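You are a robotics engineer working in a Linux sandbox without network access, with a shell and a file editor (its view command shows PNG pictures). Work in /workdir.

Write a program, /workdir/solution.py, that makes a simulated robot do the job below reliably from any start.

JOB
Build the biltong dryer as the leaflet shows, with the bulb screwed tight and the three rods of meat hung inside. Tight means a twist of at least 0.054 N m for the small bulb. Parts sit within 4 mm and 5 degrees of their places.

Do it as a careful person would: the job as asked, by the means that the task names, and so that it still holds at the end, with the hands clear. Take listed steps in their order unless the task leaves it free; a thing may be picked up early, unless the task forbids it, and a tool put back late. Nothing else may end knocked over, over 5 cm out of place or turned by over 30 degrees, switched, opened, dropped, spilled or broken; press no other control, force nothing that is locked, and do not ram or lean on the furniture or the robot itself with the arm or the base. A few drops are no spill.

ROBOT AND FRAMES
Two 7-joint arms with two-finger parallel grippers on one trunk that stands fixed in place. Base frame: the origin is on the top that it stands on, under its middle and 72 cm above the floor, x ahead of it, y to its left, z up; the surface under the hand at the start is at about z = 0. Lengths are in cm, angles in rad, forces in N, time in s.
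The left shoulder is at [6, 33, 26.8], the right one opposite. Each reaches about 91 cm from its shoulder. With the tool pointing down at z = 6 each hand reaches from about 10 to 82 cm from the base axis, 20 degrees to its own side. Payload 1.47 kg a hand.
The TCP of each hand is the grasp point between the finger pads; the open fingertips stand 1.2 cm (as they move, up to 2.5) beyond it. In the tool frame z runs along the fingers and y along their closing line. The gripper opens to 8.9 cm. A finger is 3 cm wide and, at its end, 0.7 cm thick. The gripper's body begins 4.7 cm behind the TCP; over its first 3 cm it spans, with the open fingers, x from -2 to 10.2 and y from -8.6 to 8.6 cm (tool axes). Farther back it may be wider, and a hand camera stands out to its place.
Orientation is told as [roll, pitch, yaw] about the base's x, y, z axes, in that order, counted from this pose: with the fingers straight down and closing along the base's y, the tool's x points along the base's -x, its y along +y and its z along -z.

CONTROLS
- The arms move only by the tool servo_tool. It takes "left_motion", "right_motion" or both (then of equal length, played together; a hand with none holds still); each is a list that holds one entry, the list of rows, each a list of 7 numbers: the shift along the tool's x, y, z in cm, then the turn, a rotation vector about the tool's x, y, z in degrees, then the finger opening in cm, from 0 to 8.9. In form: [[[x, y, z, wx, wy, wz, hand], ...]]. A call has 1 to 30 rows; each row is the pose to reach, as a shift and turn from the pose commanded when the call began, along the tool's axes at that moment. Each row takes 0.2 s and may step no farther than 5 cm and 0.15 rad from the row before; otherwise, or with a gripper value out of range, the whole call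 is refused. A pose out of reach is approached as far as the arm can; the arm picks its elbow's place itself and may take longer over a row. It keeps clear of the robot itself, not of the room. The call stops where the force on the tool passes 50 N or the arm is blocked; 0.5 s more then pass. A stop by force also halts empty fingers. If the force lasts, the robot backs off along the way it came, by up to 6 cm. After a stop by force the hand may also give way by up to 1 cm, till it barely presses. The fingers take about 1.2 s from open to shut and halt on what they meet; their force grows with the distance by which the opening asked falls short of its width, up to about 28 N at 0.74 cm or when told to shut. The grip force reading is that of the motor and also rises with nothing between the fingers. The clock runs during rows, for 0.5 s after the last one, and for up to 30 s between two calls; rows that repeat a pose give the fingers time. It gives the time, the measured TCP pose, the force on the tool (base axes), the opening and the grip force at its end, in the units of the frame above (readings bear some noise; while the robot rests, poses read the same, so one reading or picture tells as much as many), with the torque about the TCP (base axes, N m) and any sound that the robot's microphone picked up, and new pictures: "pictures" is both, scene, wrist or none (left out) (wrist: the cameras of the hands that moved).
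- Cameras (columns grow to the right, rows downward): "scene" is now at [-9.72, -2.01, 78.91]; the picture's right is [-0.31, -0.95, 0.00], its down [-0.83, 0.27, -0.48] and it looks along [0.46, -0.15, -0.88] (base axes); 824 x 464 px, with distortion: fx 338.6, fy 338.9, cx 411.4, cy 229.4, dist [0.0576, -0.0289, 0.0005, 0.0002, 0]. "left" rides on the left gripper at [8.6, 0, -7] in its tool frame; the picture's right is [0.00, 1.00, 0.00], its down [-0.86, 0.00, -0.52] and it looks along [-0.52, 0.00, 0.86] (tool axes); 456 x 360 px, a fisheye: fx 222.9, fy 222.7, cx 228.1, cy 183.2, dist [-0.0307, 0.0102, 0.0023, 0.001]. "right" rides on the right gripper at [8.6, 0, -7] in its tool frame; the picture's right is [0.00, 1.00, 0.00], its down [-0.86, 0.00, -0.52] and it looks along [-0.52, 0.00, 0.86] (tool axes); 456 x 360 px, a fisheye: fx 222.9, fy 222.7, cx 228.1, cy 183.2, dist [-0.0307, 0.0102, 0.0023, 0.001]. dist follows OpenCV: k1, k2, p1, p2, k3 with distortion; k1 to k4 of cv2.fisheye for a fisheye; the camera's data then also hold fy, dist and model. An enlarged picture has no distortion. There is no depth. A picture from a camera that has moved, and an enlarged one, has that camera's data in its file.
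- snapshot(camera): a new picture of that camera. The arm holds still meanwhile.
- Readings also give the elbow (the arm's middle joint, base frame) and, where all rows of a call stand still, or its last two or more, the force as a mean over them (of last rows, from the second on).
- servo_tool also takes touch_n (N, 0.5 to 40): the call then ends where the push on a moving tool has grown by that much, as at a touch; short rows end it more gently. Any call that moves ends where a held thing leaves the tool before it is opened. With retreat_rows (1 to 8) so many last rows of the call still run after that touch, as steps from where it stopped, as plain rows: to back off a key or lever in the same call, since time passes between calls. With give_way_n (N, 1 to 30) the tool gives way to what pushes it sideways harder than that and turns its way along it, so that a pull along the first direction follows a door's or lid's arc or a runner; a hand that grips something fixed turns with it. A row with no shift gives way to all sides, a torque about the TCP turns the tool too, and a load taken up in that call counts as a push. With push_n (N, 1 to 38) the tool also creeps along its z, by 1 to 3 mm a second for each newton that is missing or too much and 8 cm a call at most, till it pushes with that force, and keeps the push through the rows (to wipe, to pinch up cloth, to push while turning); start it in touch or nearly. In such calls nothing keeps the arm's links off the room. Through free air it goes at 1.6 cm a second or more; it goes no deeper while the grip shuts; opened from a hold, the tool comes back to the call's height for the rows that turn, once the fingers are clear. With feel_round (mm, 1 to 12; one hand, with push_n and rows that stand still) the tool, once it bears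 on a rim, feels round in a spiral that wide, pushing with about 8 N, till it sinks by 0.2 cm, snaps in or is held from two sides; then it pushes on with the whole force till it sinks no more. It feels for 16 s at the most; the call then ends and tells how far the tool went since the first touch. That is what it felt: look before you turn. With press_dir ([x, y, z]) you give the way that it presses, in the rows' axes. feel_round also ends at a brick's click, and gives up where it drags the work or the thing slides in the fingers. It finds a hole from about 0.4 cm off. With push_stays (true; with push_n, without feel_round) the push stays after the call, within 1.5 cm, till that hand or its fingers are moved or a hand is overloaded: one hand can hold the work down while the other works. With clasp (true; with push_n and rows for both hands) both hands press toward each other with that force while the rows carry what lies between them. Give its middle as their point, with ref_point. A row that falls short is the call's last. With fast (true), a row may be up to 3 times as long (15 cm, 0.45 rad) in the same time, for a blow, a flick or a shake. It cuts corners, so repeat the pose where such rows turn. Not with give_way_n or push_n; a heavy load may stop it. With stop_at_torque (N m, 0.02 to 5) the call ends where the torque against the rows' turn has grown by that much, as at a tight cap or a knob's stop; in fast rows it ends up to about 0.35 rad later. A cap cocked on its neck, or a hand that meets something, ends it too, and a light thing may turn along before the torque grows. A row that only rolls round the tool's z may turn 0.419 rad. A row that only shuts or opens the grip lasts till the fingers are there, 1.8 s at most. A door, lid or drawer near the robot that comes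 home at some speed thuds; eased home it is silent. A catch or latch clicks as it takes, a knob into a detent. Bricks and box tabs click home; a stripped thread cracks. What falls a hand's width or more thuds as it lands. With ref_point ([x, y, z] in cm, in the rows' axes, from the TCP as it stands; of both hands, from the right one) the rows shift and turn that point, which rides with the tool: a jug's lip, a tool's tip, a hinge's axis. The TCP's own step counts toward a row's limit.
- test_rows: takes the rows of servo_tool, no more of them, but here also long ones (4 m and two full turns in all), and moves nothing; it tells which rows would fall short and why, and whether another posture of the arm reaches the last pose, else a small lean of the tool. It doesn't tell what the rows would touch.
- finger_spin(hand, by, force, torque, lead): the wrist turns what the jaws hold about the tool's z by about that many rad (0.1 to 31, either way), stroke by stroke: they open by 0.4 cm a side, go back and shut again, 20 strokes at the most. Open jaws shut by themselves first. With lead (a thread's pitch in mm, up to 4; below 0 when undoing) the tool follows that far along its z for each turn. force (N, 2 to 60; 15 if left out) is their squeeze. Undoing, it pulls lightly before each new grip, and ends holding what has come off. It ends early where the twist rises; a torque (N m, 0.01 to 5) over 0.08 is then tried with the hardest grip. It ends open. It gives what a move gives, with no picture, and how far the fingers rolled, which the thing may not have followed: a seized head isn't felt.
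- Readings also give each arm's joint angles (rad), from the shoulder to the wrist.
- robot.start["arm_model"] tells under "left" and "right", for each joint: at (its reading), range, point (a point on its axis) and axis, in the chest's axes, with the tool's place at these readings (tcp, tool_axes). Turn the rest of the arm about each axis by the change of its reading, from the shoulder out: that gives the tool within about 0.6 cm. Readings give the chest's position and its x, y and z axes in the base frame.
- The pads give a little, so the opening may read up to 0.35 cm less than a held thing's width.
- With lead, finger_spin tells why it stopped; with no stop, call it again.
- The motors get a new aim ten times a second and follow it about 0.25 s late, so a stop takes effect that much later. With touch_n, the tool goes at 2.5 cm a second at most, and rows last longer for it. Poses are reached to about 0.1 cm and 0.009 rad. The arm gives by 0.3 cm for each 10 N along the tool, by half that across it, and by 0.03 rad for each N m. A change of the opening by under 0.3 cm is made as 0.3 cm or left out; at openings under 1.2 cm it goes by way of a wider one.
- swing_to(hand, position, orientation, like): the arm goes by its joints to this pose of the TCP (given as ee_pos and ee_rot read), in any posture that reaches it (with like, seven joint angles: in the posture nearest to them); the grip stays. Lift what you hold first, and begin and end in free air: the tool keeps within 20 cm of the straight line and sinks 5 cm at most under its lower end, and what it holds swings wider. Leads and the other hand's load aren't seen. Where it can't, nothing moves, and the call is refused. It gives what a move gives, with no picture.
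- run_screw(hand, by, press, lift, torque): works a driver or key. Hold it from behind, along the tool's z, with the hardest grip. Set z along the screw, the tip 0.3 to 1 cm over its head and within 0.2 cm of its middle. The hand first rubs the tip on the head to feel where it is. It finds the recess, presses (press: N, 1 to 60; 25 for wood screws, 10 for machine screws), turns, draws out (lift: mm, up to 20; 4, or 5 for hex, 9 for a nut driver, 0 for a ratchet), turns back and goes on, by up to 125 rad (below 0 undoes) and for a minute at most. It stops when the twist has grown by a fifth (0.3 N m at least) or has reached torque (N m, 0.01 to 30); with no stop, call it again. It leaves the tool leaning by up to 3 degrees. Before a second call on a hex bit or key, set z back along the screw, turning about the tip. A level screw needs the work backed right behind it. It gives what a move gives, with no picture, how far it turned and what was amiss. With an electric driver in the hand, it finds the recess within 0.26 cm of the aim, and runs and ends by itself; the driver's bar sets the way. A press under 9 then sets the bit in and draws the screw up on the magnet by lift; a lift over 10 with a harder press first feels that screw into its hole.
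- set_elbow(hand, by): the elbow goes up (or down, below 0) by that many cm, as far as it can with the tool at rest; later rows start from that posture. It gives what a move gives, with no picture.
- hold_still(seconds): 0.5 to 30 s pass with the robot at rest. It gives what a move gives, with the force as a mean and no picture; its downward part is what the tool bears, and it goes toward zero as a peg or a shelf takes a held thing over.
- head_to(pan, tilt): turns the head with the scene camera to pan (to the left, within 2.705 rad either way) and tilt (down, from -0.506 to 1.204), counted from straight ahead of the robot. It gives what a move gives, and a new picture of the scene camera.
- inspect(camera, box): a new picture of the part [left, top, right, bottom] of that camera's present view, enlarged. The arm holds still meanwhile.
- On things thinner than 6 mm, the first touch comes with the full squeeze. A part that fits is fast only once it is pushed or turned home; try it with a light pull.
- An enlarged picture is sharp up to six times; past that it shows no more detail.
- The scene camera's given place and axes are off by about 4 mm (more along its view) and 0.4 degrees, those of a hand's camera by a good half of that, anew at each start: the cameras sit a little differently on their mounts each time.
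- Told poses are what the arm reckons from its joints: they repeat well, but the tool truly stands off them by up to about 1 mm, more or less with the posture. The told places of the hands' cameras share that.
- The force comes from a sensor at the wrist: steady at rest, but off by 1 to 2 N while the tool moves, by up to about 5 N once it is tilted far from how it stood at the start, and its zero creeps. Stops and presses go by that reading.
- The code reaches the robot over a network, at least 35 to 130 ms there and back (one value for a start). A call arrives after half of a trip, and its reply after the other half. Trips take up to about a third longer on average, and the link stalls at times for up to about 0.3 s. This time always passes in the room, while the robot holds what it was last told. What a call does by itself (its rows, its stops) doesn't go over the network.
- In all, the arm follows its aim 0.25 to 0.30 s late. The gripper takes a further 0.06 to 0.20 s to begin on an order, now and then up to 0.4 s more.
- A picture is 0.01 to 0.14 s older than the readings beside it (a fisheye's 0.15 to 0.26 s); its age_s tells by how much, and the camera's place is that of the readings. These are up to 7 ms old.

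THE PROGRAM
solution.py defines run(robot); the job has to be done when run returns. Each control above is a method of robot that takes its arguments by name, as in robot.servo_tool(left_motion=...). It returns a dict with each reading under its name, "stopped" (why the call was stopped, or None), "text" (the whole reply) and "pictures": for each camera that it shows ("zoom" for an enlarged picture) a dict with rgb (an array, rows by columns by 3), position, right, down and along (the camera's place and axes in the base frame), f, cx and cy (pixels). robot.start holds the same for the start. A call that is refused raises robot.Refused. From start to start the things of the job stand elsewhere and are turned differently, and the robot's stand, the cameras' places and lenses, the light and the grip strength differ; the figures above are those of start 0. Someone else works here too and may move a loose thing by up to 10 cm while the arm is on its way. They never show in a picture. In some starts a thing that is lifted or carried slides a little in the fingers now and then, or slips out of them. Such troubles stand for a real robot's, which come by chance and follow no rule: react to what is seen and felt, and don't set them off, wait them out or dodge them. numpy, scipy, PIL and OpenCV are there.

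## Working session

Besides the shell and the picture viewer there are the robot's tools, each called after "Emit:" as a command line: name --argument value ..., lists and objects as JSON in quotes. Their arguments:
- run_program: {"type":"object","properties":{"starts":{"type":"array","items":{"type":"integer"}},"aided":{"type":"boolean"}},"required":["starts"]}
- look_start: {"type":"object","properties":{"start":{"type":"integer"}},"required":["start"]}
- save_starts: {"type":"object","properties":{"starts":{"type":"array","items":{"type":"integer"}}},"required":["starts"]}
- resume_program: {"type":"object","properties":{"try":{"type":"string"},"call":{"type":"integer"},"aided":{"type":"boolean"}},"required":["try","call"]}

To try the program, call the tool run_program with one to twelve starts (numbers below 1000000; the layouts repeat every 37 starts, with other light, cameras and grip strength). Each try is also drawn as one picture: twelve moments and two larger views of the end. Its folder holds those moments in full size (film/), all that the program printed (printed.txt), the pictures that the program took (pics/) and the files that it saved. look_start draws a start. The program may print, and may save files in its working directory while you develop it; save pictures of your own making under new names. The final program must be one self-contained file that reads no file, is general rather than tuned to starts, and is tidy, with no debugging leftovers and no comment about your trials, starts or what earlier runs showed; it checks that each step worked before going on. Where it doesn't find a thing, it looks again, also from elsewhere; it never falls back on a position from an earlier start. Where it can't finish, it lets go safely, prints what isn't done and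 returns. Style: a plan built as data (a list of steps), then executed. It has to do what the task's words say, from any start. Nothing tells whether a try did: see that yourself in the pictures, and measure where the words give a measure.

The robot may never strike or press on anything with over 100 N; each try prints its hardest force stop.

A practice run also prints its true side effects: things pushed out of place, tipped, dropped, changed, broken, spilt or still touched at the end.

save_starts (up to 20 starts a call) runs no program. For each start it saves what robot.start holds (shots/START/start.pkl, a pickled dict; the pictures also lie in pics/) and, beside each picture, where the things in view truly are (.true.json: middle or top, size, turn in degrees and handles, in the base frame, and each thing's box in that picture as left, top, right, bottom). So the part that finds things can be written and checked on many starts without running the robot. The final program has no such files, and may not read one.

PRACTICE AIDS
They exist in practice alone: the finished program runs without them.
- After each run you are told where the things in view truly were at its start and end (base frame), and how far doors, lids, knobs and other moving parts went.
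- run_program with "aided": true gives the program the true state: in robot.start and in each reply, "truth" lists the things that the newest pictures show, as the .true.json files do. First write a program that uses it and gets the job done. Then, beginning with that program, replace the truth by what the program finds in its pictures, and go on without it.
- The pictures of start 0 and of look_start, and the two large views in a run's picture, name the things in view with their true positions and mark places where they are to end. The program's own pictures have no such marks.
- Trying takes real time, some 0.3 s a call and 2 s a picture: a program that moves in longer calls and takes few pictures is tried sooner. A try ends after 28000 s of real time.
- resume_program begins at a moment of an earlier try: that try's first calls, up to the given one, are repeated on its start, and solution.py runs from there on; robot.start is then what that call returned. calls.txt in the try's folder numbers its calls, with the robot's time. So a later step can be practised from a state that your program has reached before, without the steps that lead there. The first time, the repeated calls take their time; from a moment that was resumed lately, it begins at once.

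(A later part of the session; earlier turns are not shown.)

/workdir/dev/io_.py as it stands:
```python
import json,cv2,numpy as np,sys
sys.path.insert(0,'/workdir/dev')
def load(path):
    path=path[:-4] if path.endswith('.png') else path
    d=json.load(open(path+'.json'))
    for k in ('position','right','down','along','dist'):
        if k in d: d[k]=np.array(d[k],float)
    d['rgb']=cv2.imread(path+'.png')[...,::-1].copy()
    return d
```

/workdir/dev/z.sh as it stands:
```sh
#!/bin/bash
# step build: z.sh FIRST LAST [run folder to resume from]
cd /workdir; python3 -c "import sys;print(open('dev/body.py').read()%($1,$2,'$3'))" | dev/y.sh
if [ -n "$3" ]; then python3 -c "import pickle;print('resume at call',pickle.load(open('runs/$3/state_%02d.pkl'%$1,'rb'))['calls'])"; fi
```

Emit:
run_program --starts '[133,134,135,136,137,138,139,140,141,142,143,144]'

```text
start 133: the program ran to its end; ended at 844 s after 478 calls; force stops 0; side effects: none; picture: runs/056_start133/film.png
truly, at the start (base frame, cm): dryer base middle [31.0, -13.5, 2.2], turned -90.0 degrees; bulb guard middle [6.1, 19.8, 3.3], turned -5.0 degrees; drip dish middle [30.3, 33.6, 2.0], turned -114.0 degrees; end board middle [48.1, 23.0, 8.1], turned 180.0 degrees; window pane middle [39.5, 23.0, 7.4], turned -90.0 degrees; drip dish middle [18.4, 34.3, 1.7], turned 36.0 degrees; end board middle [52.7, 23.0, 8.1], turned 180.0 degrees; window pane middle [43.7, 23.0, 7.4], turned -90.0 degrees; rod of biltong middle [43.1, -50.8, 8.6], turned -92.0 degrees; rod of biltong middle [47.3, -50.9, 8.6], turned -92.0 degrees; rod of biltong middle [51.5, -51.1, 8.6], turned -92.0 degrees; dryer lid middle [23.3, -57.2, 2.1], turned 144.0 degrees; round fan middle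 [26.8, 21.3, 2.2], turned -76.0 degrees; small bulb middle [34.1, 19.0, 3.3], turned -90.0 degrees; biltong dryer leaflet middle [53.5, -13.5, 13.3], turned -90.0 degrees; panel rack middle [38.5, 23.0, 1.6], turned -90.0 degrees
truly, at the end (base frame, cm): dryer base middle [31.0, -13.5, 2.2], turned -90.0 degrees; bulb guard middle [31.2, -13.5, 5.7], turned 23.0 degrees; drip dish middle [31.2, -6.6, 2.3], turned -90.0 degrees; end board middle [31.2, -25.0, 8.4], turned 90.0 degrees; drip dish middle [31.1, -20.2, 2.3], turned -90.0 degrees; end board middle [31.2, -2.0, 8.4], turned -90.0 degrees; window pane middle [25.6, -13.4, 9.1], turned -90.0 degrees; rod of biltong middle [28.0, -13.5, 10.2], turned 90.0 degrees; dryer lid middle [31.2, -13.5, 16.6], turned -90.0 degrees; round fan middle [31.2, -13.5, 18.3], turned -135.0 degrees; rod stand middle [38.0, -50.5, 7.1], turned -92.0 degrees; panel rack middle [38.4, 23.0, 1.6], turned -90.0 degrees
The dryer is built.

start 134: the program ran to its end; ended at 886 s after 486 calls; force stops 0; side effects: none; picture: runs/056_start134/film.png
truly, at the start (base frame, cm): dryer base middle [31.1, -3.5, 2.2], turned -90.0 degrees; bulb guard middle [59.5, 31.7, 3.3], turned 101.0 degrees; drip dish middle [27.1, 48.8, 1.8], turned -27.0 degrees; end board middle [48.1, 33.0, 8.1], turned -180.0 degrees; window pane middle [39.5, 33.0, 7.4], turned -90.0 degrees; drip dish middle [17.9, 38.0, 1.7], turned 91.0 degrees; end board middle [52.7, 33.0, 8.1], turned -180.0 degrees; window pane middle [43.7, 33.0, 7.4], turned -90.0 degrees; rod of biltong middle [43.7, -43.2, 8.6], turned -96.0 degrees; rod of biltong middle [47.8, -43.6, 8.6], turned -96.0 degrees; rod of biltong middle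 [52.0, -44.0, 8.6], turned -96.0 degrees; dryer lid middle [25.7, -46.7, 2.2], turned 95.0 degrees; round fan middle [23.0, 25.2, 2.2], turned 155.0 degrees; small bulb middle [34.1, 29.0, 3.3], turned -90.0 degrees; biltong dryer leaflet middle [53.6, -3.8, 13.3], turned -88.0 degrees; panel rack middle [38.5, 33.0, 1.6], turned -90.0 degrees
truly, at the end (base frame, cm): dryer base middle [30.9, -3.3, 2.2], turned -90.0 degrees; bulb guard middle [31.1, -3.3, 5.7], turned 41.0 degrees; drip dish middle [31.0, 3.6, 2.3], turned -90.0 degrees; end board middle [30.9, -14.8, 8.4], turned 90.0 degrees; drip dish middle [31.1, -10.2, 2.3], turned -90.0 degrees; end board middle [31.1, 8.3, 8.4], turned -90.0 degrees; window pane middle [25.5, -3.3, 9.1], turned -90.0 degrees; rod of biltong middle [27.7, -3.2, 10.2], turned 90.0 degrees; dryer lid middle [31.0, -3.2, 16.6], turned -90.0 degrees; round fan middle [31.0, -3.2, 18.3], turned 125.0 degrees; rod stand middle [38.4, -42.6, 7.1], turned -96.0 degrees; panel rack middle [38.4, 33.0, 1.6], turned -90.0 degrees
set the right dish in its pocket: the dish was not where it had been
The dryer is built.

start 135: the program ran to its end; ended at 853 s after 476 calls; force stops 0; side effects: none; picture: runs/056_start135/film.png
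truly, at the start (base frame, cm): dryer base middle [31.0, -3.5, 2.2], turned -90.0 degrees; bulb guard middle [38.4, 49.4, 3.3], turned -17.0 degrees; drip dish middle [19.9, 44.5, 1.8], turned 63.0 degrees; end board middle [48.1, 33.0, 8.1], turned 180.0 degrees; window pane middle [39.5, 33.0, 7.4], turned -90.0 degrees; drip dish middle [24.3, 33.9, 2.0], turned -78.0 degrees; end board middle [52.7, 33.0, 8.1], turned 180.0 degrees; window pane middle [43.7, 33.0, 7.4], turned -90.0 degrees; rod of biltong middle [43.5, -40.0, 8.6], turned -90.0 degrees; rod of biltong middle [47.7, -40.0, 8.6], turned -90.0 degrees; rod of biltong middle [51.9, -40.0, 8.6], turned -90.0 degrees; dryer lid middle [25.2, -48.1, 2.2], turned -96.0 degrees; round fan middle [25.5, 26.0, 2.2], turned -90.0 degrees; small bulb middle [34.1, 29.0, 3.3], turned -90.0 degrees; biltong dryer leaflet middle [54.6, -3.7, 13.3], turned -90.0 degrees; panel rack middle [38.5, 33.0, 1.6], turned -90.0 degrees
truly, at the end (base frame, cm): dryer base middle [31.0, -3.4, 2.2], turned -90.0 degrees; bulb guard middle [31.2, -3.4, 5.7], turned -93.0 degrees; drip dish middle [31.2, -10.3, 2.3], turned -90.0 degrees; end board middle [31.1, -14.9, 8.4], turned 90.0 degrees; drip dish middle [31.4, 3.3, 2.3], turned -91.0 degrees; end board middle [31.3, 8.1, 8.4], turned -90.0 degrees; window pane middle [25.7, -3.3, 9.1], turned -90.0 degrees; rod of biltong middle [28.1, -3.3, 10.2], turned 90.0 degrees; dryer lid middle [31.2, -3.5, 16.6], turned -90.0 degrees; round fan middle [31.3, -3.5, 18.3], turned -135.0 degrees; rod stand middle [38.2, -40.0, 7.1], turned -90.0 degrees; panel rack middle [38.5, 33.0, 1.6], turned -90.0 degrees
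The dryer is built.

start 136: the program ran to its end; ended at 851 s after 451 calls; force stops 0; side effects: none; picture: runs/056_start136/film.png
truly, at the start (base frame, cm): dryer base middle [31.1, -3.5, 2.2], turned -90.0 degrees; bulb guard middle [63.1, 24.4, 3.3], turned 146.0 degrees; drip dish middle [24.3, 45.9, 2.0], turned 16.0 degrees; end board middle [48.1, 33.0, 8.1], turned 180.0 degrees; window pane middle [39.5, 33.0, 7.4], turned -90.0 degrees; drip dish middle [33.4, 47.8, 1.9], turned 180.0 degrees; end board middle [52.7, 33.0, 8.1], turned 180.0 degrees; window pane middle [43.7, 33.0, 7.4], turned -90.0 degrees; rod of biltong middle [45.6, -42.4, 8.6], turned -96.0 degrees; rod of biltong middle [49.7, -42.9, 8.6], turned -96.0 degrees; rod of biltong middle [53.9, -43.3, 8.6], turned -96.0 degrees; dryer lid middle [26.3, -47.9, 2.2], turned -97.0 degrees; round fan middle [17.5, 24.8, 1.5], turned -76.0 degrees; small bulb middle [34.1, 29.0, 3.3], turned -90.0 degrees; biltong dryer leaflet middle [53.5, -3.5, 13.3], turned -90.0 degrees; panel rack middle [38.5, 33.0, 1.6], turned -90.0 degrees
truly, at the end (base frame, cm): dryer base middle [30.9, -3.3, 2.2], turned -90.0 degrees; bulb guard middle [31.2, -3.3, 5.7], turned 101.0 degrees; drip dish middle [31.2, 3.5, 2.3], turned -90.0 degrees; end board middle [31.0, -14.8, 8.4], turned 90.0 degrees; drip dish middle [31.1, -10.1, 2.3], turned -90.0 degrees; end board middle [31.1, 8.2, 8.4], turned -90.0 degrees; window pane middle [25.5, -3.3, 9.1], turned -90.0 degrees; rod of biltong middle [27.9, -3.2, 10.2], turned 90.0 degrees; dryer lid middle [31.1, -3.3, 16.6], turned -90.0 degrees; round fan middle [31.0, -3.3, 18.3], turned -90.0 degrees; rod stand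 middle [40.6, -41.9, 7.1], turned -96.0 degrees; panel rack middle [38.5, 33.0, 1.6], turned -90.0 degrees
The dryer is built.

start 137: the program ran to its end; ended at 897 s after 505 calls; force stops 0; side effects: none; picture: runs/056_start137/film.png
truly, at the start (base frame, cm): dryer base middle [26.0, -8.5, 2.2], turned -90.0 degrees; bulb guard middle [28.3, 17.0, 4.0], turned -90.0 degrees; drip dish middle [22.4, 42.9, 1.9], turned -139.0 degrees; end board middle [43.1, 28.0, 8.1], turned 180.0 degrees; window pane middle [34.5, 28.0, 7.4], turned -90.0 degrees; drip dish middle [22.3, 30.0, 2.0], turned -90.0 degrees; end board middle [47.7, 28.0, 8.1], turned 180.0 degrees; window pane middle [38.7, 28.0, 7.4], turned -90.0 degrees; rod of biltong middle [38.5, -45.0, 8.6], turned -90.0 degrees; rod of biltong middle [42.7, -45.0, 8.6], turned -90.0 degrees; rod of biltong middle [46.9, -45.0, 8.6], turned -90.0 degrees; dryer lid middle [28.0, -54.0, 2.3], turned -86.0 degrees; round fan middle [3.7, 21.8, 1.5], turned 158.0 degrees; small bulb middle [29.1, 24.0, 3.3], turned -90.0 degrees; biltong dryer leaflet middle [48.2, -8.6, 13.3], turned -90.0 degrees; panel rack middle [33.5, 28.0, 1.6], turned -90.0 degrees
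truly, at the end (base frame, cm): dryer base middle [26.2, -8.3, 2.2], turned -93.0 degrees; bulb guard middle [26.4, -8.3, 5.7], turned -123.0 degrees; drip dish middle [26.2, -15.2, 2.3], turned 87.0 degrees; end board middle [25.9, -19.8, 8.4], turned 87.0 degrees; drip dish middle [26.7, -1.6, 2.3], turned -93.0 degrees; end board middle [26.9, 3.2, 8.4], turned -93.0 degrees; window pane middle [20.9, -8.1, 9.1], turned -93.0 degrees; rod of biltong middle [23.2, -8.1, 10.2], turned 87.0 degrees; dryer lid middle [26.4, -8.4, 16.6], turned 88.0 degrees; round fan middle [26.4, -8.4, 18.3], turned -160.0 degrees; rod stand middle [33.5, -45.0, 7.1], turned -90.0 degrees; panel rack middle [33.5, 28.0, 1.6], turned -90.0 degrees
set the right dish in its pocket: the dish was not where it had been
The dryer is built.

start 138: the program ran to its end; ended at 851 s after 457 calls; force stops 0; side effects: none; picture: runs/056_start138/film.png
truly, at the start (base frame, cm): dryer base middle [31.1, -3.5, 2.2], turned -90.0 degrees; bulb guard middle [34.7, 42.0, 4.0], turned 0.0 degrees; drip dish middle [22.3, 48.5, 1.9], turned 66.0 degrees; end board middle [47.9, 34.4, 8.1], turned -178.0 degrees; window pane middle [39.3, 34.1, 7.4], turned -88.0 degrees; drip dish middle [24.5, 38.3, 2.0], turned 79.0 degrees; end board middle [52.5, 34.5, 8.1], turned -178.0 degrees; window pane middle [43.5, 34.2, 7.4], turned -88.0 degrees; rod of biltong middle [46.0, -41.6, 8.6], turned -91.0 degrees; rod of biltong middle [50.2, -41.7, 8.6], turned -91.0 degrees; rod of biltong middle [54.4, -41.8, 8.6], turned -91.0 degrees; dryer lid middle [28.4, -46.7, 2.3], turned 125.0 degrees; round fan middle [23.7, 28.8, 2.2], turned -47.0 degrees; small bulb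 middle [34.1, 29.9, 3.3], turned -88.0 degrees; biltong dryer leaflet middle [54.8, -3.0, 13.3], turned -89.0 degrees; panel rack middle [38.3, 34.1, 1.6], turned -88.0 degrees
truly, at the end (base frame, cm): dryer base middle [30.9, -3.3, 2.2], turned -90.0 degrees; bulb guard middle [31.1, -3.2, 5.7], turned -105.0 degrees; drip dish middle [31.1, -10.1, 2.3], turned -90.0 degrees; end board middle [31.0, -14.8, 8.4], turned 90.0 degrees; drip dish middle [31.2, 3.5, 2.3], turned 89.0 degrees; end board middle [31.2, 8.2, 8.4], turned -90.0 degrees; window pane middle [25.6, -3.3, 9.1], turned -90.0 degrees; rod of biltong middle [27.9, -3.2, 10.2], turned 90.0 degrees; dryer lid middle [31.2, -3.2, 16.6], turned -90.0 degrees; round fan middle [31.2, -3.2, 18.3], turned -93.0 degrees; rod stand middle [40.8, -41.5, 7.1], turned -91.0 degrees; panel rack middle [38.3, 34.1, 1.6], turned -88.0 degrees
The dryer is built.

start 139: the program ran to its end; ended at 898 s after 479 calls; force stops 0; side effects: none; picture: runs/056_start139/film.png
truly, at the start (base frame, cm): dryer base middle [31.1, -13.5, 2.2], turned -90.0 degrees; bulb guard middle [35.7, 6.8, 3.7], turned 14.0 degrees; drip dish middle [30.5, 35.6, 2.0], turned 45.0 degrees; end board middle [48.1, 23.0, 8.1], turned 180.0 degrees; window pane middle [39.5, 23.0, 7.4], turned -90.0 degrees; drip dish middle [29.1, 25.6, 2.0], turned -82.0 degrees; end board middle [52.7, 23.0, 8.1], turned 180.0 degrees; window pane middle [43.7, 23.0, 7.4], turned -90.0 degrees; rod of biltong middle [49.9, -54.0, 8.6], turned -92.0 degrees; rod of biltong middle [54.1, -54.2, 8.6], turned -92.0 degrees; rod of biltong middle [58.3, -54.4, 8.6], turned -92.0 degrees; dryer lid middle [29.8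, -56.5, 2.3], turned 15.0 degrees; round fan middle [17.2, 21.8, 1.5], turned -100.0 degrees; small bulb middle [34.1, 19.0, 3.3], turned -90.0 degrees; biltong dryer leaflet middle [54.9, -14.3, 13.3], turned -95.0 degrees; rod stand middle [44.9, -53.8, 7.1], turned -92.0 degrees
truly, at the end (base frame, cm): dryer base middle [31.0, -13.4, 2.2], turned -90.0 degrees; bulb guard middle [31.2, -13.4, 5.7], turned -1.0 degrees; drip dish middle [31.2, -20.2, 2.3], turned -89.0 degrees; end board middle [31.2, -24.9, 8.4], turned 90.0 degrees; drip dish middle [31.2, -6.6, 2.3], turned 90.0 degrees; end board middle [31.2, -1.9, 8.4], turned -90.0 degrees; window pane middle [25.7, -13.5, 9.1], turned -90.0 degrees; rod of biltong middle [28.1, -13.3, 10.2], turned 90.0 degrees; dryer lid middle [31.2, -13.4, 16.6], turned 90.0 degrees; round fan middle [31.2, -13.5, 18.3], turned -115.0 degrees; panel rack middle [38.3, 23.0, 1.6], turned -90.0 degrees; rod stand middle [44.8, -53.8, 7.1], turned -92.0 degrees
stand the left board in its slot: the end board slipped from the fingers
The dryer is built.

start 140: the program ran to its end; ended at 808 s after 455 calls; force stops 0; side effects: none; picture: runs/056_start140/film.png
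truly, at the start (base frame, cm): dryer base middle [31.0, -13.5, 2.2], turned -90.0 degrees; bulb guard middle [35.5, 6.5, 3.3], turned 118.0 degrees; drip dish middle [20.3, 34.8, 1.8], turned -146.0 degrees; end board middle [48.1, 23.0, 8.1], turned 180.0 degrees; window pane middle [39.5, 23.0, 7.4], turned -90.0 degrees; drip dish middle [11.6, 20.7, 1.3], turned 130.0 degrees; end board middle [52.7, 23.0, 8.1], turned 180.0 degrees; window pane middle [43.7, 23.0, 7.4], turned -90.0 degrees; rod of biltong middle [44.6, -51.3, 8.6], turned -92.0 degrees; rod of biltong middle [48.8, -51.4, 8.6], turned -92.0 degrees; rod of biltong middle [53.0, -51.6, 8.6], turned -92.0 degrees; dryer lid middle [27.5, -57.4, 2.2], turned 93.0 degrees; round fan middle [28.0, 17.3, 2.2], turned 86.0 degrees; small bulb middle [34.1, 19.0, 3.3], turned -90.0 degrees; panel rack middle [38.5, 23.0, 1.6], turned -90.0 degrees; biltong dryer leaflet middle [53.1, -13.7, 13.3], turned -89.0 degrees
truly, at the end (base frame, cm): dryer base middle [31.0, -13.4, 2.2], turned -93.0 degrees; bulb guard middle [31.1, -13.4, 5.7], turned 100.0 degrees; drip dish middle [31.5, -6.6, 2.3], turned 87.0 degrees; end board middle [30.4, -24.9, 8.4], turned 86.0 degrees; drip dish middle [30.8, -20.2, 2.3], turned 86.0 degrees; end board middle [31.8, -1.9, 8.4], turned -94.0 degrees; window pane middle [25.5, -13.0, 9.1], turned -94.0 degrees; rod of biltong middle [27.9, -13.2, 10.2], turned 86.0 degrees; dryer lid middle [31.1, -13.4, 16.6], turned -93.0 degrees; round fan middle [31.2, -13.4, 18.3], turned 68.0 degrees; rod stand middle [39.6, -51.1, 7.1], turned -92.0 degrees; panel rack middle [38.4, 23.0, 1.6], turned -90.0 degrees
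The dryer is built.

start 141: the program ran to its end; ended at 1534 s after 878 calls; force stops 0; side effects: none; picture: runs/056_start141/film.png
truly, at the start (base frame, cm): dryer base middle [31.0, -3.5, 2.2], turned -90.0 degrees; bulb guard middle [32.4, 24.0, 4.0], turned -94.0 degrees; drip dish middle [29.8, 49.9, 1.8], turned 84.0 degrees; end board middle [47.9, 33.9, 8.1], turned 176.0 degrees; window pane middle [39.3, 34.5, 7.4], turned -94.0 degrees; drip dish middle [27.2, 37.3, 2.0], turned -94.0 degrees; end board middle [52.4, 33.6, 8.1], turned 176.0 degrees; window pane middle [43.5, 34.2, 7.4], turned -94.0 degrees; rod of biltong middle [48.1, -41.9, 8.6], turned -91.0 degrees; rod of biltong middle [52.3, -42.0, 8.6], turned -91.0 degrees; rod of biltong middle [56.5, -42.1, 8.6], turned -91.0 degrees; dryer lid middle [29.3, -47.3, 2.3], turned -151.0 degrees; round fan middle [24.8, 28.5, 2.2], turned -94.0 degrees; small bulb middle [33.6, 30.9, 3.3], turned -94.0 degrees; biltong dryer leaflet middle [53.9, -3.4, 13.3], turned -89.0 degrees; panel rack middle [38.3, 34.6, 1.6], turned -94.0 degrees
truly, at the end (base frame, cm): dryer base middle [31.0, -3.3, 2.2], turned -90.0 degrees; bulb guard middle [31.2, -3.3, 5.7], turned -127.0 degrees; drip dish middle [31.2, -10.1, 2.3], turned -90.0 degrees; end board middle [31.0, -14.8, 8.4], turned 89.0 degrees; window pane middle [36.6, -3.4, 9.1], turned -90.0 degrees; drip dish middle [31.2, 3.4, 2.3], turned -91.0 degrees; end board middle [31.1, 8.1, 8.4], turned -90.0 degrees; window pane middle [25.5, -3.3, 9.1], turned -90.0 degrees; rod of biltong middle [27.9, -3.3, 10.2], turned 90.0 degrees; dryer lid middle [31.4, -3.2, 17.0], turned -91.0 degrees; round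 fan middle [31.4, -3.2, 18.7], turned -7.0 degrees; rod stand middle [43.1, -41.8, 7.1], turned -91.0 degrees; panel rack middle [38.2, 34.6, 1.6], turned -94.0 degrees
truly, parts that move: right curtain slides from 0 (shut) to 566 (open) mm: 480.9 at the start, 480.9 to 480.9 on the way, 480.9 at the end
stand the left board in its slot: the end board slipped from the fingers
put on the lid: the lid slipped from the fingers
set the fan in the collar: the fan slipped from the fingers
set the fan in the collar: neither hand can take the fan to its place
set the fan in the collar: neither hand can take the fan to its place
set the fan in the collar: neither hand can take the fan to its place
set the fan in the collar: neither hand can take the fan to its place
set the fan in the collar: neither hand can take the fan to its place
set the fan in the collar: the fan does not sit in its place
set the fan in the collar: the fan does not sit in its place
Stopped: too many attempts have failed. Not done: set the fan in the collar.

start 142: the program ran to its end; ended at 860 s after 451 calls; force stops 0; side effects: none; picture: runs/056_start142/film.png
truly, at the start (base frame, cm): dryer base middle [31.0, -13.5, 2.2], turned -90.0 degrees; bulb guard middle [65.2, 15.6, 3.3], turned -138.0 degrees; drip dish middle [22.3, 38.7, 1.8], turned -52.0 degrees; end board middle [48.1, 23.0, 8.1], turned 180.0 degrees; window pane middle [39.5, 23.0, 7.4], turned -90.0 degrees; drip dish middle [25.7, 27.6, 2.0], turned -76.0 degrees; end board middle [52.7, 23.0, 8.1], turned 180.0 degrees; window pane middle [43.7, 23.0, 7.4], turned -90.0 degrees; rod of biltong middle [43.3, -51.2, 8.6], turned -91.0 degrees; rod of biltong middle [47.5, -51.3, 8.6],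 turned -91.0 degrees; rod of biltong middle [51.7, -51.4, 8.6], turned -91.0 degrees; dryer lid middle [27.7, -56.2, 2.3], turned 118.0 degrees; round fan middle [12.6, 16.9, 1.5], turned -180.0 degrees; small bulb middle [34.1, 19.0, 3.3], turned -90.0 degrees; biltong dryer leaflet middle [53.5, -13.5, 13.3], turned -90.0 degrees; panel rack middle [38.5, 23.0, 1.6], turned -90.0 degrees
truly, at the end (base frame, cm): dryer base middle [30.9, -13.3, 2.2], turned -90.0 degrees; bulb guard middle [31.1, -13.3, 5.7], turned 177.0 degrees; drip dish middle [31.1, -20.2, 2.3], turned -90.0 degrees; end board middle [31.2, -24.8, 8.4], turned 90.0 degrees; drip dish middle [31.1, -6.3, 2.3], turned -90.0 degrees; end board middle [31.0, -1.8, 8.4], turned -90.0 degrees; window pane middle [25.5, -13.4, 9.1], turned -90.0 degrees; rod of biltong middle [27.9, -13.3, 10.2], turned 90.0 degrees; dryer lid middle [31.1, -13.4, 16.6], turned -89.0 degrees; round fan middle [31.1, -13.3, 18.3], turned -164.0 degrees; rod stand middle [38.2, -51.1, 7.1], turned -91.0 degrees; panel rack middle [38.5, 23.0, 1.6], turned -90.0 degrees
The dryer is built.

start 143: the program ran to its end; ended at 835 s after 455 calls; force stops 0; side effects: none; picture: runs/056_start143/film.png
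truly, at the start (base frame, cm): dryer base middle [31.1, -13.5, 2.2], turned -90.0 degrees; bulb guard middle [27.7, 16.6, 4.0], turned -48.0 degrees; drip dish middle [21.7, 36.9, 1.9], turned 29.0 degrees; end board middle [49.1, 24.2, 8.1], turned -179.0 degrees; window pane middle [40.5, 24.0, 7.4], turned -89.0 degrees; drip dish middle [28.3, 25.9, 2.0], turned -89.0 degrees; end board middle [53.7, 24.2, 8.1], turned -179.0 degrees; window pane middle [44.7, 24.1, 7.4], turned -89.0 degrees; rod of biltong middle [43.5, -50.0, 8.6], turned -90.0 degrees; rod of biltong middle [47.7, -50.0, 8.6], turned -90.0 degrees; rod of biltong middle [51.9, -50.0, 8.6], turned -90.0 degrees; dryer lid middle [23.7, -57.3, 2.2], turned 65.0 degrees; round fan middle [9.5, 16.8, 1.5], turned 154.0 degrees; small bulb middle [35.1, 20.0, 3.3], turned -89.0 degrees; panel rack middle [39.5, 24.0, 1.6], turned -89.0 degrees; biltong dryer leaflet middle [53.5, -13.5, 13.3], turned -90.0 degrees
truly, at the end (base frame, cm): dryer base middle [31.0, -13.4, 2.2], turned -90.0 degrees; bulb guard middle [31.1, -13.3, 5.7], turned -78.0 degrees; drip dish middle [31.2, -6.5, 2.3], turned -90.0 degrees; end board middle [31.2, -24.9, 8.4], turned 90.0 degrees; drip dish middle [31.2, -20.3, 2.3], turned -90.0 degrees; end board middle [31.2, -1.8, 8.4], turned -90.0 degrees; window pane middle [25.7, -13.4, 9.1], turned -90.0 degrees; rod of biltong middle [28.0, -13.4, 10.2], turned 90.0 degrees; dryer lid middle [31.1, -13.4, 16.6], turned 90.0 degrees; round fan middle [31.1, -13.4, 18.3], turned -175.0 degrees; rod stand middle [38.5, -50.0, 7.1], turned -90.0 degrees; panel rack middle [39.4, 24.0, 1.6], turned -89.0 degrees
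The dryer is built.

start 144: the program ran to its end; ended at 844 s after 462 calls; force stops 0; side effects: none; picture: runs/056_start144/film.png
truly, at the start (base frame, cm): dryer base middle [26.0, -8.5, 2.2], turned -90.0 degrees; bulb guard middle [57.1, 18.8, 3.3], turned 29.0 degrees; drip dish middle [14.7, 44.4, 1.3], turned -62.0 degrees; end board middle [43.1, 28.0, 8.1], turned 180.0 degrees; window pane middle [34.5, 28.0, 7.4], turned -90.0 degrees; drip dish middle [19.9, 31.3, 2.0], turned 134.0 degrees; end board middle [47.7, 28.0, 8.1], turned 180.0 degrees; window pane middle [38.7, 28.0, 7.4], turned -90.0 degrees; rod of biltong middle [46.1, -46.9, 8.6], turned -81.0 degrees; rod of biltong middle [50.3, -46.3, 8.6], turned -81.0 degrees; rod of biltong middle [54.4, -45.6, 8.6], turned -81.0 degrees; dryer lid middle [27.6, -51.0, 2.3], turned -178.0 degrees; round fan middle [16.5, 20.4, 2.1], turned -44.0 degrees; small bulb middle [29.1, 24.0, 3.3], turned -90.0 degrees; panel rack middle [33.5, 28.0, 1.6], turned -90.0 degrees; biltong dryer leaflet middle [48.5, -8.5, 13.3], turned -90.0 degrees
truly, at the end (base frame, cm): dryer base middle [26.0, -8.4, 2.2], turned -90.0 degrees; bulb guard middle [26.2, -8.3, 5.7], turned -16.0 degrees; drip dish middle [26.1, -15.3, 2.3], turned 90.0 degrees; end board middle [26.1, -19.9, 8.4], turned 89.0 degrees; drip dish middle [26.2, -1.5, 2.3], turned -91.0 degrees; end board middle [26.2, 3.1, 8.4], turned -90.0 degrees; window pane middle [20.6, -8.4, 9.1], turned -90.0 degrees; rod of biltong middle [23.0, -8.4, 10.2], turned 90.0 degrees; dryer lid middle [26.2, -8.4, 16.6], turned -91.0 degrees; round fan middle [26.3, -8.5, 18.3], turned -57.0 degrees; panel rack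 middle [33.5, 28.0, 1.6], turned -90.0 degrees; rod stand middle [41.1, -47.7, 7.1], turned -81.0 degrees
The dryer is built.
```

```bash
cd /workdir; ls runs/056_start141 runs/056_start141/film; ls runs/056_start141/pics | wc -l; tail -5 runs/056_start141/calls.txt; cat runs/056_start141/printed.txt
```

```text
runs/056_start141:
calls.txt
film
film.png
pics
printed.txt
solution.py

runs/056_start141/film:
00_0s.png
01_37s.png
02_125s.png
03_257s.png
04_365s.png
05_506s.png
06_782s.png
07_921s.png
08_1087s.png
09_1168s.png
10_1375s.png
11_1534s.png
644
874 1521.7 s inspect
875 1521.7 s inspect
876 1527.9 s test_rows
877 1533.3 s servo_tool
878 1534.4 s servo_tool
stand the left board in its slot: the end board slipped from the fingers
put on the lid: the lid slipped from the fingers
set the fan in the collar: the fan slipped from the fingers
set the fan in the collar: neither hand can take the fan to its place
set the fan in the collar: neither hand can take the fan to its place
set the fan in the collar: neither hand can take the fan to its place
set the fan in the collar: neither hand can take the fan to its place
set the fan in the collar: neither hand can take the fan to its place
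set the fan in the collar: the fan does not sit in its place
set the fan in the collar: the fan does not sit in its place
Stopped: too many attempts have failed. Not done: set the fan in the collar.
```

View /workdir/runs/056_start141/film.png

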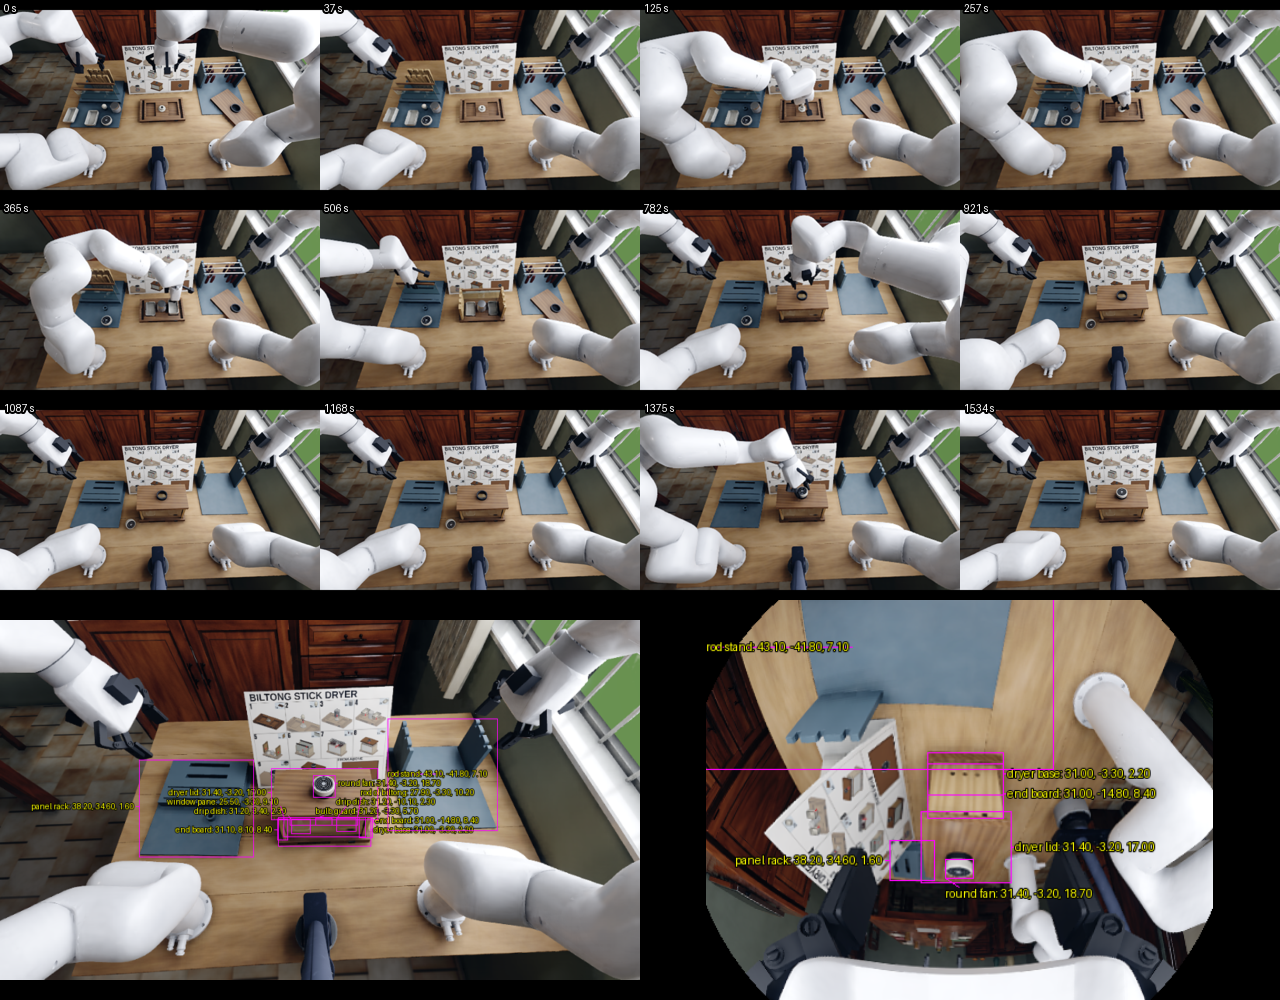

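```bash
cd /workdir; cat dev/body.py; cat dev/y.sh; cat dev/spy.py; cat dev/t45.py; cat dev/st.py; cat dev/fake.py; cat dev/lost.sh
```

```text
FIRST, LAST, STATE = %s, %s, %r
class _Counter:
    def __init__(s, robot): s._r = robot; s.n = 0; s.start = robot.start; s.Refused = robot.Refused
    def __getattr__(s, k):
        f = getattr(s._r, k)
        def g(**kw):
            s.n += 1; return f(**kw)
        return g
def _dump(b, name):
    import sys
    ids = {id(t): k for k, t in enumerate(b.things)}
    st = dict(things=[(t.kind.name, t.pose, t.built, ids.get(id(t.holder))) for t in b.things], wall=b.wall, calls=b.robot.n, start=b.robot.start, told=b.scene.told,
              mounts=[c.mount.pose for c in (b.scene, b.hands[0].camera, b.hands[1].camera)], hands=[(h.aim, h.opening, h.reply) for h in b.hands])
    _pickle.dump(st, open(name, 'wb'))
def _load(robot, name):
    st = _pickle.load(open(name, 'rb')); robot.start = st['start']; robot.n = st['calls']; b = Builder(robot)
    kinds = {k.name: k for k in (BASE, BULB, GUARD, DISH, BOARD, PANE, ROD, LID, FAN, LEAFLET, RACK, STAND)}
    for n, pose, place, _ in st['things']:
        t = Thing(kinds[n], pose); t.riders = []; t.built = place is not None and place is not False; b.things.append(t)
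    for t, (_, _, _, h) in zip(b.things, st['things']):
        if h is not None: t.ride(b.things[h])
    b.base = b.all(BASE)[0]; b.wall = st['wall'] if 'wall' in st else st['room'][1][:, 1].max()
    for c, m in zip((b.scene, b.hands[0].camera, b.hands[1].camera), st['mounts']): c.mount.pose = m; c.mount.doubt(FIXED)
    for h, (aim, op, rep) in zip(b.hands, st['hands']): h.aim, h.opening = aim, op; h.read(rep)
    b.safe_height = 0.0; b.scene.told = st.get('told', b.scene.told)
    return b
def run(robot):
    import time
    robot = _Counter(robot)
    if STATE: b = _load(robot, '/workdir/runs/' + STATE + '/state_%%02d.pkl' %% FIRST)
    else:
        b = Builder(robot); b.survey()
        for t in b.things: print(' ',t.kind.name, where(t.pose))
    for k in range(FIRST, LAST):
        _dump(b, 'state_%%02d.pkl' %% k); print('== step', k, PLAN[k].name, 'calls', robot.n, 'cpu %%.0f' %% time.process_time(), [h.joints[2] for h in b.hands]); _TAG[0] = str(k)
        try: b.perform(PLAN[k])
        except GiveUp as e: print('GIVE UP', k, e); b.stand_back(); return
    _dump(b, 'state_%%02d.pkl' %% LAST); print('== end calls', robot.n)
    if LAST == len(PLAN): b.stand_back()
#!/bin/bash
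# experiment build: y.sh < body
cd /workdir; cat src/*.py dev/spy.py - > solution.py; python3 -m py_compile solution.py


import pickle as _pickle
_LOG = []
_take = Camera.take
def _spy_take(self, points=None, screens=()):
    p = _take(self, points, screens)
    _LOG.append(dict(camera=self.name, data={k: v for k, v in p.data.items()}, tag=_TAG[0], mount=self.mount.pose.copy(),
                     screens=[(a,b.corners) for a,b in screens], hands={h.side: (h.pose.copy(), h.width) for h in _HANDS}))
    with open('shot_%03d.pkl' % len(_LOG), 'wb') as f: _pickle.dump(_LOG[-1], f)
    p.number = len(_LOG)
    return p
Camera.take = _spy_take
_HANDS = []; _TAG = ['']
_init = Hand.__init__
def _spy_init(self, *a):
    _init(self, *a); _HANDS[:] = [h for h in _HANDS if h.side != self.side] + [self]
Hand.__init__ = _spy_init
np.set_printoptions(precision=3, suppress=True, linewidth=200)
def say(h, tag=''):
    r = h.reply; s = h.side
    print(tag, r['time_s'], r[s + '_ee_pos'], 'F', r[s + '_contact_force'], 'T', r[s + '_ft_torque'], 'w', h.width, (r['stopped'] or '').split('): ')[-1][:40],
          [str(v)[:200] for k, v in r.items() if 'reach' in k] or '', h.joints if any('reach' in k for k in r) else '')
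def where(p): return '(%.2f %.2f %.2f y%.1f t%.1f)' % (*p[:3, 3], math.degrees(heading(p)), math.degrees(tilt(p)))

_out = open('log.txt', 'w')
_print = print
def print(*a, **k):
    _print(*a, **k, file=_out); _out.flush()
    if not str(a[0]).startswith((' ', '==', 'calib')): _print(*a, **k)
def tilt(pose): return math.acos(np.clip(pose[2, 2], -1, 1))
exec(open('/workdir/dev/st.py').read())
ims=[]
for run,n in [a.split(':') for a in sys.argv[2:]]:
    s=shot(run,int(n)); im=s['data']['rgb'][...,::-1].copy(); im=cv2.resize(im,None,fx=456/im.shape[1],fy=456/im.shape[1])
    cv2.putText(im,run+' '+n,(4,14),0,.45,(0,255,255)); ims.append(im)
sheet(ims,int(sys.argv[1]))
exec(open('/workdir/dev/eng.py').read())
KINDS={k.name: k for k in (BASE, BULB, GUARD, DISH, BOARD, PANE, ROD, LID, FAN, LEAFLET, RACK, STAND)}
def state(run,k):
    st=pickle.load(open(f'/workdir/runs/{run}/state_{k:02d}.pkl','rb')); things=[]
    for n,pose,place,_ in st['things']:
        t=Thing(KINDS[n],pose); t.riders=[]; t.built=place is not None and place is not False; things.append(t)
    for t,(_,_,_,h) in zip(things,st['things']):
        if h is not None: t.ride(things[h])
    return things
def shot(run,k): return pickle.load(open(f'/workdir/runs/{run}/shot_{k:03d}.pkl','rb'))
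exec(open('/workdir/dev/st.py').read())
def say(*a): pass
class Fake:
    Refused=RuntimeError
    def test_rows(s,**k): return {'text':'every row is in reach'}
def builder(run,k):
    st=pickle.load(open(f'/workdir/runs/{run}/state_{k:02d}.pkl','rb')); r=Fake(); r.start=st['start']; b=Builder(r)
    b.things=state(run,k); b.base=b.all(BASE)[0]; b.wall=st['wall'] if 'wall' in st else st['room'][1][:, 1].max()
    for c, m in zip((b.scene, b.hands[0].camera, b.hands[1].camera), st['mounts']): c.mount.pose = m; c.mount.doubt(FIXED)
    for h,(aim,op,rep) in zip(b.hands,st['hands']): h.aim,h.opening=aim,op; h.read(rep)
    b.safe_height=0.0
    def park(h):
        x,y=b.base.pose[:2,3]+(0,35*h.outward); ahead=6+math.sqrt(max(28**2-(y-h.shoulder[1])**2,18**2))
        h.aim=h.pose=tool_pose((ahead,y,36),math.atan2(-35*h.outward,x-ahead),-0.35); h.elbow=np.array([0,40*h.outward,55.])
    b.park=park
    return b
#!/bin/bash
# lost.sh RUN FIRST LAST x y yaw : resume right after a slip
cd /workdir; (python3 -c "s=open('dev/body.py').read()%($2,$3,'$1');print(s[:s.index('def run(robot)')]);print('LOST=($4,$5,$6)')"; cat dev/body_lost.py) | dev/y.sh
```

```bash
cd /workdir; dev/z.sh 0 13; cat dev/eng.py | head -40
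```

```text
import sys,glob,json
sys.path.insert(0,'/workdir/dev')
from io_ import load
for f in sorted(glob.glob('/workdir/src/*.py')): exec(compile(open(f).read(),f,'exec'))
np.set_printoptions(precision=3,suppress=True,linewidth=160)
def overlay(bodies,pic,sc=2,scenery=()):
    im=cv2.resize(pic.rgb.astype(np.uint8)[...,::-1],None,fx=sc,fy=sc,interpolation=cv2.INTER_CUBIC)
    for t in traces(bodies,[pic],scenery):
        o,s,_=t.match(0.)
        for p,sp,oo,ss,n in zip(t.pixels,t.span,o,s,t.noise):
            col=(0,255,0) if abs(oo)<1.6*n and ss>.35 else (0,0,255)
            a,b=[tuple(int(v) for v in (((p+k*sp)+.5)*sc-.5)*16) for k in(-.25,.25)]
            cv2.line(im,a,b,col,1,cv2.LINE_AA,4)
    return im
def outline(im,pic,placed,sc,col=(0,255,255)):
    for pose,s in placed:
        P=apply(pose,s.facets.reshape(-1,3))
        if (apply(inverse(pic.pose),P)[:,2]<.5).any(): continue
        px=((pic.project(P)+.5)*sc-.5)
        cv2.polylines(im,[cv2.convexHull(np.clip(px,-5000,5000).astype(np.int32))],True,col,1,cv2.LINE_AA)
    return im
def sheet(ims,cols,out='/workdir/pics/a.png'):
    h=max(i.shape[0] for i in ims);w=max(i.shape[1] for i in ims);rows=(len(ims)+cols-1)//cols
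    M=np.zeros((rows*h,cols*w,3),np.uint8)
    for k,i in enumerate(ims): M[k//cols*h:k//cols*h+i.shape[0],k%cols*w:k%cols*w+i.shape[1]]=i
    cv2.imwrite(out,M)
import pickle
def shots(run):
    out=[]
    for f in sorted(glob.glob(f'/workdir/runs/{run}/shot_*.pkl')): out.append(pickle.load(open(f,'rb')))
    return out
def screens_of(s): return [(a,Solid(b)) for a,b in s['screens']] if 'screens' in s else [(p,so) for p,w in s['hands'].values() for so in gripper_solids(round(float(np.clip(w,0,OPEN)),1))]
def pic_of(s,mount=None,slack=None): return Picture(s['data'],mount or Estimate(s['mount']),slack,screens_of(s))
def rectify(p,frame,z,hx,hy,res=20,grid=2):
    xs=np.arange(hx,-hx,-1/res);ys=np.arange(hy,-hy,-1/res)
    G=np.stack(np.broadcast_arrays(xs[:,None],ys[None,:],z),-1)
    px=p.project(apply(frame,G)).astype(np.float32)
    im=cv2.remap(p.rgb.astype(np.uint8)[...,::-1].copy(),px,None,cv2.INTER_CUBIC)
    for x in np.arange(-int(hx/grid)*grid,hx,grid):
        r=int((hx-x)*res);cv2.line(im,(0,r),(8,r),(0,255,255),1);cv2.putText(im,'%g'%x,(9,r+4),0,.35,(0,255,255))
```

Emit:
run_program --starts '[141,139]'

```text
start 141: the program ran to its end; ended at 915 s after 554 calls; force stops 0; side effects: none; picture: runs/057_start141/film.png
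truly, at the start (base frame, cm): dryer base middle [31.0, -3.5, 2.2], turned -90.0 degrees; bulb guard middle [32.4, 24.0, 4.0], turned -94.0 degrees; drip dish middle [29.8, 49.9, 1.8], turned 84.0 degrees; end board middle [47.9, 33.9, 8.1], turned 176.0 degrees; window pane middle [39.3, 34.5, 7.4], turned -94.0 degrees; drip dish middle [27.2, 37.3, 2.0], turned -94.0 degrees; end board middle [52.4, 33.6, 8.1], turned 176.0 degrees; window pane middle [43.5, 34.2, 7.4], turned -94.0 degrees; rod of biltong middle [48.1, -41.9, 8.6], turned -91.0 degrees; rod of biltong middle [52.3, -42.0, 8.6], turned -91.0 degrees; rod of biltong middle [56.5, -42.1, 8.6], turned -91.0 degrees; dryer lid middle [29.3, -47.3, 2.3], turned -151.0 degrees; round fan middle [24.8, 28.5, 2.2], turned -94.0 degrees; small bulb middle [33.6, 30.9, 3.3], turned -94.0 degrees; biltong dryer leaflet middle [53.9, -3.4, 13.3], turned -89.0 degrees; panel rack middle [38.3, 34.6, 1.6], turned -94.0 degrees
truly, at the end (base frame, cm): dryer base middle [30.9, -3.2, 2.2], turned -92.0 degrees; bulb guard middle [31.1, -3.3, 5.7], turned -125.0 degrees; drip dish middle [30.9, -10.0, 2.3], turned -91.0 degrees; end board middle [30.8, -14.7, 8.4], turned 88.0 degrees; drip dish middle [31.3, 3.5, 2.3], turned -92.0 degrees; end board middle [31.5, 8.2, 8.4], turned -92.0 degrees; window pane middle [25.6, -3.1, 9.1], turned -92.0 degrees; rod of biltong middle [27.9, -3.1, 10.2], turned 88.0 degrees; dryer lid middle [31.2, -3.3, 16.6], turned -91.0 degrees; round fan middle [31.2, -3.3, 18.3], turned -125.0 degrees; rod stand middle [43.1, -41.8, 7.1], turned -91.0 degrees; panel rack middle [38.3, 34.6, 1.6], turned -94.0 degrees
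SLIP dish (30.13 47.93 10.64 y-10.1 t10.1) 348.6
set the right dish in its pocket: the dish slipped from the fingers
SLIP end board (52.49 33.71 13.69 y-3.8 t0.2) 442.3
stand the left board in its slot: the end board slipped from the fingers

start 139: the program ran to its end; ended at 1057 s after 566 calls; force stops 0; side effects: none; picture: runs/057_start139/film.png
truly, at the start (base frame, cm): dryer base middle [31.1, -13.5, 2.2], turned -90.0 degrees; bulb guard middle [35.7, 6.8, 3.7], turned 14.0 degrees; drip dish middle [30.5, 35.6, 2.0], turned 45.0 degrees; end board middle [48.1, 23.0, 8.1], turned 180.0 degrees; window pane middle [39.5, 23.0, 7.4], turned -90.0 degrees; drip dish middle [29.1, 25.6, 2.0], turned -82.0 degrees; end board middle [52.7, 23.0, 8.1], turned 180.0 degrees; window pane middle [43.7, 23.0, 7.4], turned -90.0 degrees; rod of biltong middle [49.9, -54.0, 8.6], turned -92.0 degrees; rod of biltong middle [54.1, -54.2, 8.6], turned -92.0 degrees; rod of biltong middle [58.3, -54.4, 8.6], turned -92.0 degrees; dryer lid middle [29.8, -56.5, 2.3], turned 15.0 degrees; round fan middle [17.2, 21.8, 1.5], turned -100.0 degrees; small bulb middle [34.1, 19.0, 3.3], turned -90.0 degrees; biltong dryer leaflet middle [54.9, -14.3, 13.3], turned -95.0 degrees; rod stand middle [44.9, -53.8, 7.1], turned -92.0 degrees
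truly, at the end (base frame, cm): dryer base middle [31.0, -13.5, 2.2], turned -90.0 degrees; bulb guard middle [31.1, -13.5, 5.7], turned -35.0 degrees; drip dish middle [31.3, -20.3, 2.3], turned -90.0 degrees; end board middle [31.2, -25.0, 8.4], turned 90.0 degrees; drip dish middle [31.2, -6.6, 2.3], turned 90.0 degrees; end board middle [31.2, -2.0, 8.4], turned -90.0 degrees; window pane middle [25.7, -13.6, 9.1], turned -90.0 degrees; rod of biltong middle [28.0, -13.5, 10.2], turned 90.0 degrees; dryer lid middle [31.2, -13.4, 16.6], turned 90.0 degrees; round fan middle [31.3, -13.5, 18.3], turned -136.0 degrees; panel rack middle [38.4, 23.1, 1.6], turned -90.0 degrees; rod stand middle [44.8, -53.8, 7.1], turned -92.0 degrees
set the guard over the bulb: the guard was not where it had been
SLIP fan (17.13 21.85 15.83 y-0.1 t0.6) 859.9
set the fan in the collar: the fan slipped from the fingers
set the fan in the collar: the fan was not where it had been
SLIP fan (19.02 26.96 13.23 y-0.2 t0.2) 939.8
set the fan in the collar: the fan slipped from the fingers
set the fan in the collar: the fan was not where it had been
```

```bash
cd /workdir; awk '$2>690 && $2<960' runs/056_start141/calls.txt | awk '{printf "%s:%s:%s  ", $1,$2,substr($4,1,5)} END {print ""}' | fold -w 220; ls runs/056_start141/pics | sed -n '1,6p'; cat runs/056_start141/pics/$(ls runs/056_start141/pics | grep json | tail -1); cat dev/io_.py
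```

```text
370:692.8:servo  371:692.8:inspe  372:692.9:inspe  373:692.9:inspe  374:699.0:servo  375:701.6:servo  376:702.7:servo  377:704.1:servo  378:705.1:servo  379:705.1:inspe  380:705.2:inspe  381:705.2:inspe  382:715.7:inspe 
 383:715.8:inspe  384:716.1:inspe  385:716.3:inspe  386:716.5:inspe  387:716.6:test_  388:718.9:servo  389:719.8:set_e  390:721.8:servo  391:723.2:servo  392:724.6:servo  393:725.8:servo  394:727.8:inspe  395:728.0:inspe
  396:728.2:inspe  397:728.4:inspe  398:728.6:inspe  399:729.5:test_  400:729.6:test_  401:729.7:test_  402:737.3:servo  403:737.3:inspe  404:737.4:inspe  405:742.6:servo  406:742.7:inspe  407:745.4:servo  408:747.3:serv
o  409:747.4:inspe  410:748.1:test_  411:749.7:servo  412:750.5:test_  413:750.7:test_  414:750.7:test_  415:754.5:servo  416:754.5:inspe  417:754.6:inspe  418:757.6:servo  419:757.7:inspe  420:760.4:servo  421:762.3:ser
vo  422:762.3:inspe  423:763.1:test_  424:768.9:servo  425:769.9:set_e  426:770.0:inspe  427:770.0:inspe  428:770.1:inspe  429:775.9:servo  430:778.1:servo  431:779.2:servo  432:780.6:servo  433:781.6:servo  434:781.6:in
spe  435:781.7:inspe  436:781.7:inspe  437:785.0:test_  438:789.5:servo  439:790.7:servo  440:792.8:test_  441:792.9:test_  442:793.0:test_  443:798.7:servo  444:799.0:inspe  445:799.0:inspe  446:802.5:servo  447:802.6:i
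nspe  448:806.6:servo  449:808.5:servo  450:808.6:inspe  451:808.8:test_  452:812.6:servo  453:812.7:snaps  454:812.7:snaps  455:812.8:test_  456:816.0:servo  457:816.0:snaps  458:816.1:test_  459:820.5:servo  460:820.5:
snaps  461:820.6:test_  462:827.1:servo  463:827.9:servo  464:828.0:snaps  465:828.1:test_  466:834.6:servo  467:836.6:servo  468:836.6:snaps  469:854.2:snaps  470:854.3:snaps  471:854.3:test_  472:858.5:servo  473:858.6
:snaps  474:858.6:test_  475:863.0:servo  476:863.0:snaps  477:863.1:test_  478:869.7:servo  479:870.4:servo  480:870.5:snaps  481:870.6:test_  482:877.1:servo  483:877.2:snaps  484:892.7:snaps  485:892.8:snaps  486:892.
9:test_  487:892.9:test_  488:893.0:test_  489:893.0:test_  490:893.1:test_  491:893.2:test_  492:893.2:test_  493:893.3:test_  494:893.3:test_  495:893.4:test_  496:893.5:test_  497:897.4:servo  498:897.5:snaps  499:897
.5:test_  500:897.6:test_  501:897.6:test_  502:897.7:test_  503:897.8:test_  504:897.8:test_  505:897.9:test_  506:901.0:servo  507:901.1:snaps  508:901.2:test_  509:907.9:servo  510:911.1:servo  511:912.1:set_e  512:91
2.2:snaps  513:912.3:test_  514:918.8:servo  515:920.6:servo  516:920.6:snaps  517:920.7:test_  518:926.9:servo  519:927.8:set_e  520:927.8:inspe  521:927.9:test_  522:931.2:servo  523:932.3:set_e  524:932.3:snaps  525:9
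32.4:test_  526:936.8:servo  527:936.8:snaps  528:936.9:test_  529:941.2:servo  530:941.3:snaps  531:941.4:test_  532:945.3:servo  533:946.3:set_e  534:946.4:inspe  535:946.5:test_  536:950.4:servo  537:950.5:snaps  538:
950.5:test_  539:954.9:servo  540:955.0:snaps  541:955.0:test_  542:958.2:servo  543:958.4:snaps  544:958.5:test_  
000_left.json
000_left.png
000_right.json
000_right.png
000_scene.json
000_scene.png
{"position": [-9.12, -0.32, 79.22], "right": [-0.0463, -0.9989, 0.0], "down": [-0.8527, 0.0395, -0.5209], "along": [0.5203, -0.0241, -0.8536], "f": 2179.8, "cx": 384.6, "cy": 324.5, "age_s": 0.046}import json,cv2,numpy as np,sys
sys.path.insert(0,'/workdir/dev')
def load(path):
    path=path[:-4] if path.endswith('.png') else path
    d=json.load(open(path+'.json'))
    for k in ('position','right','down','along','dist'):
        if k in d: d[k]=np.array(d[k],float)
    d['rgb']=cv2.imread(path+'.png')[...,::-1].copy()
    return d
```

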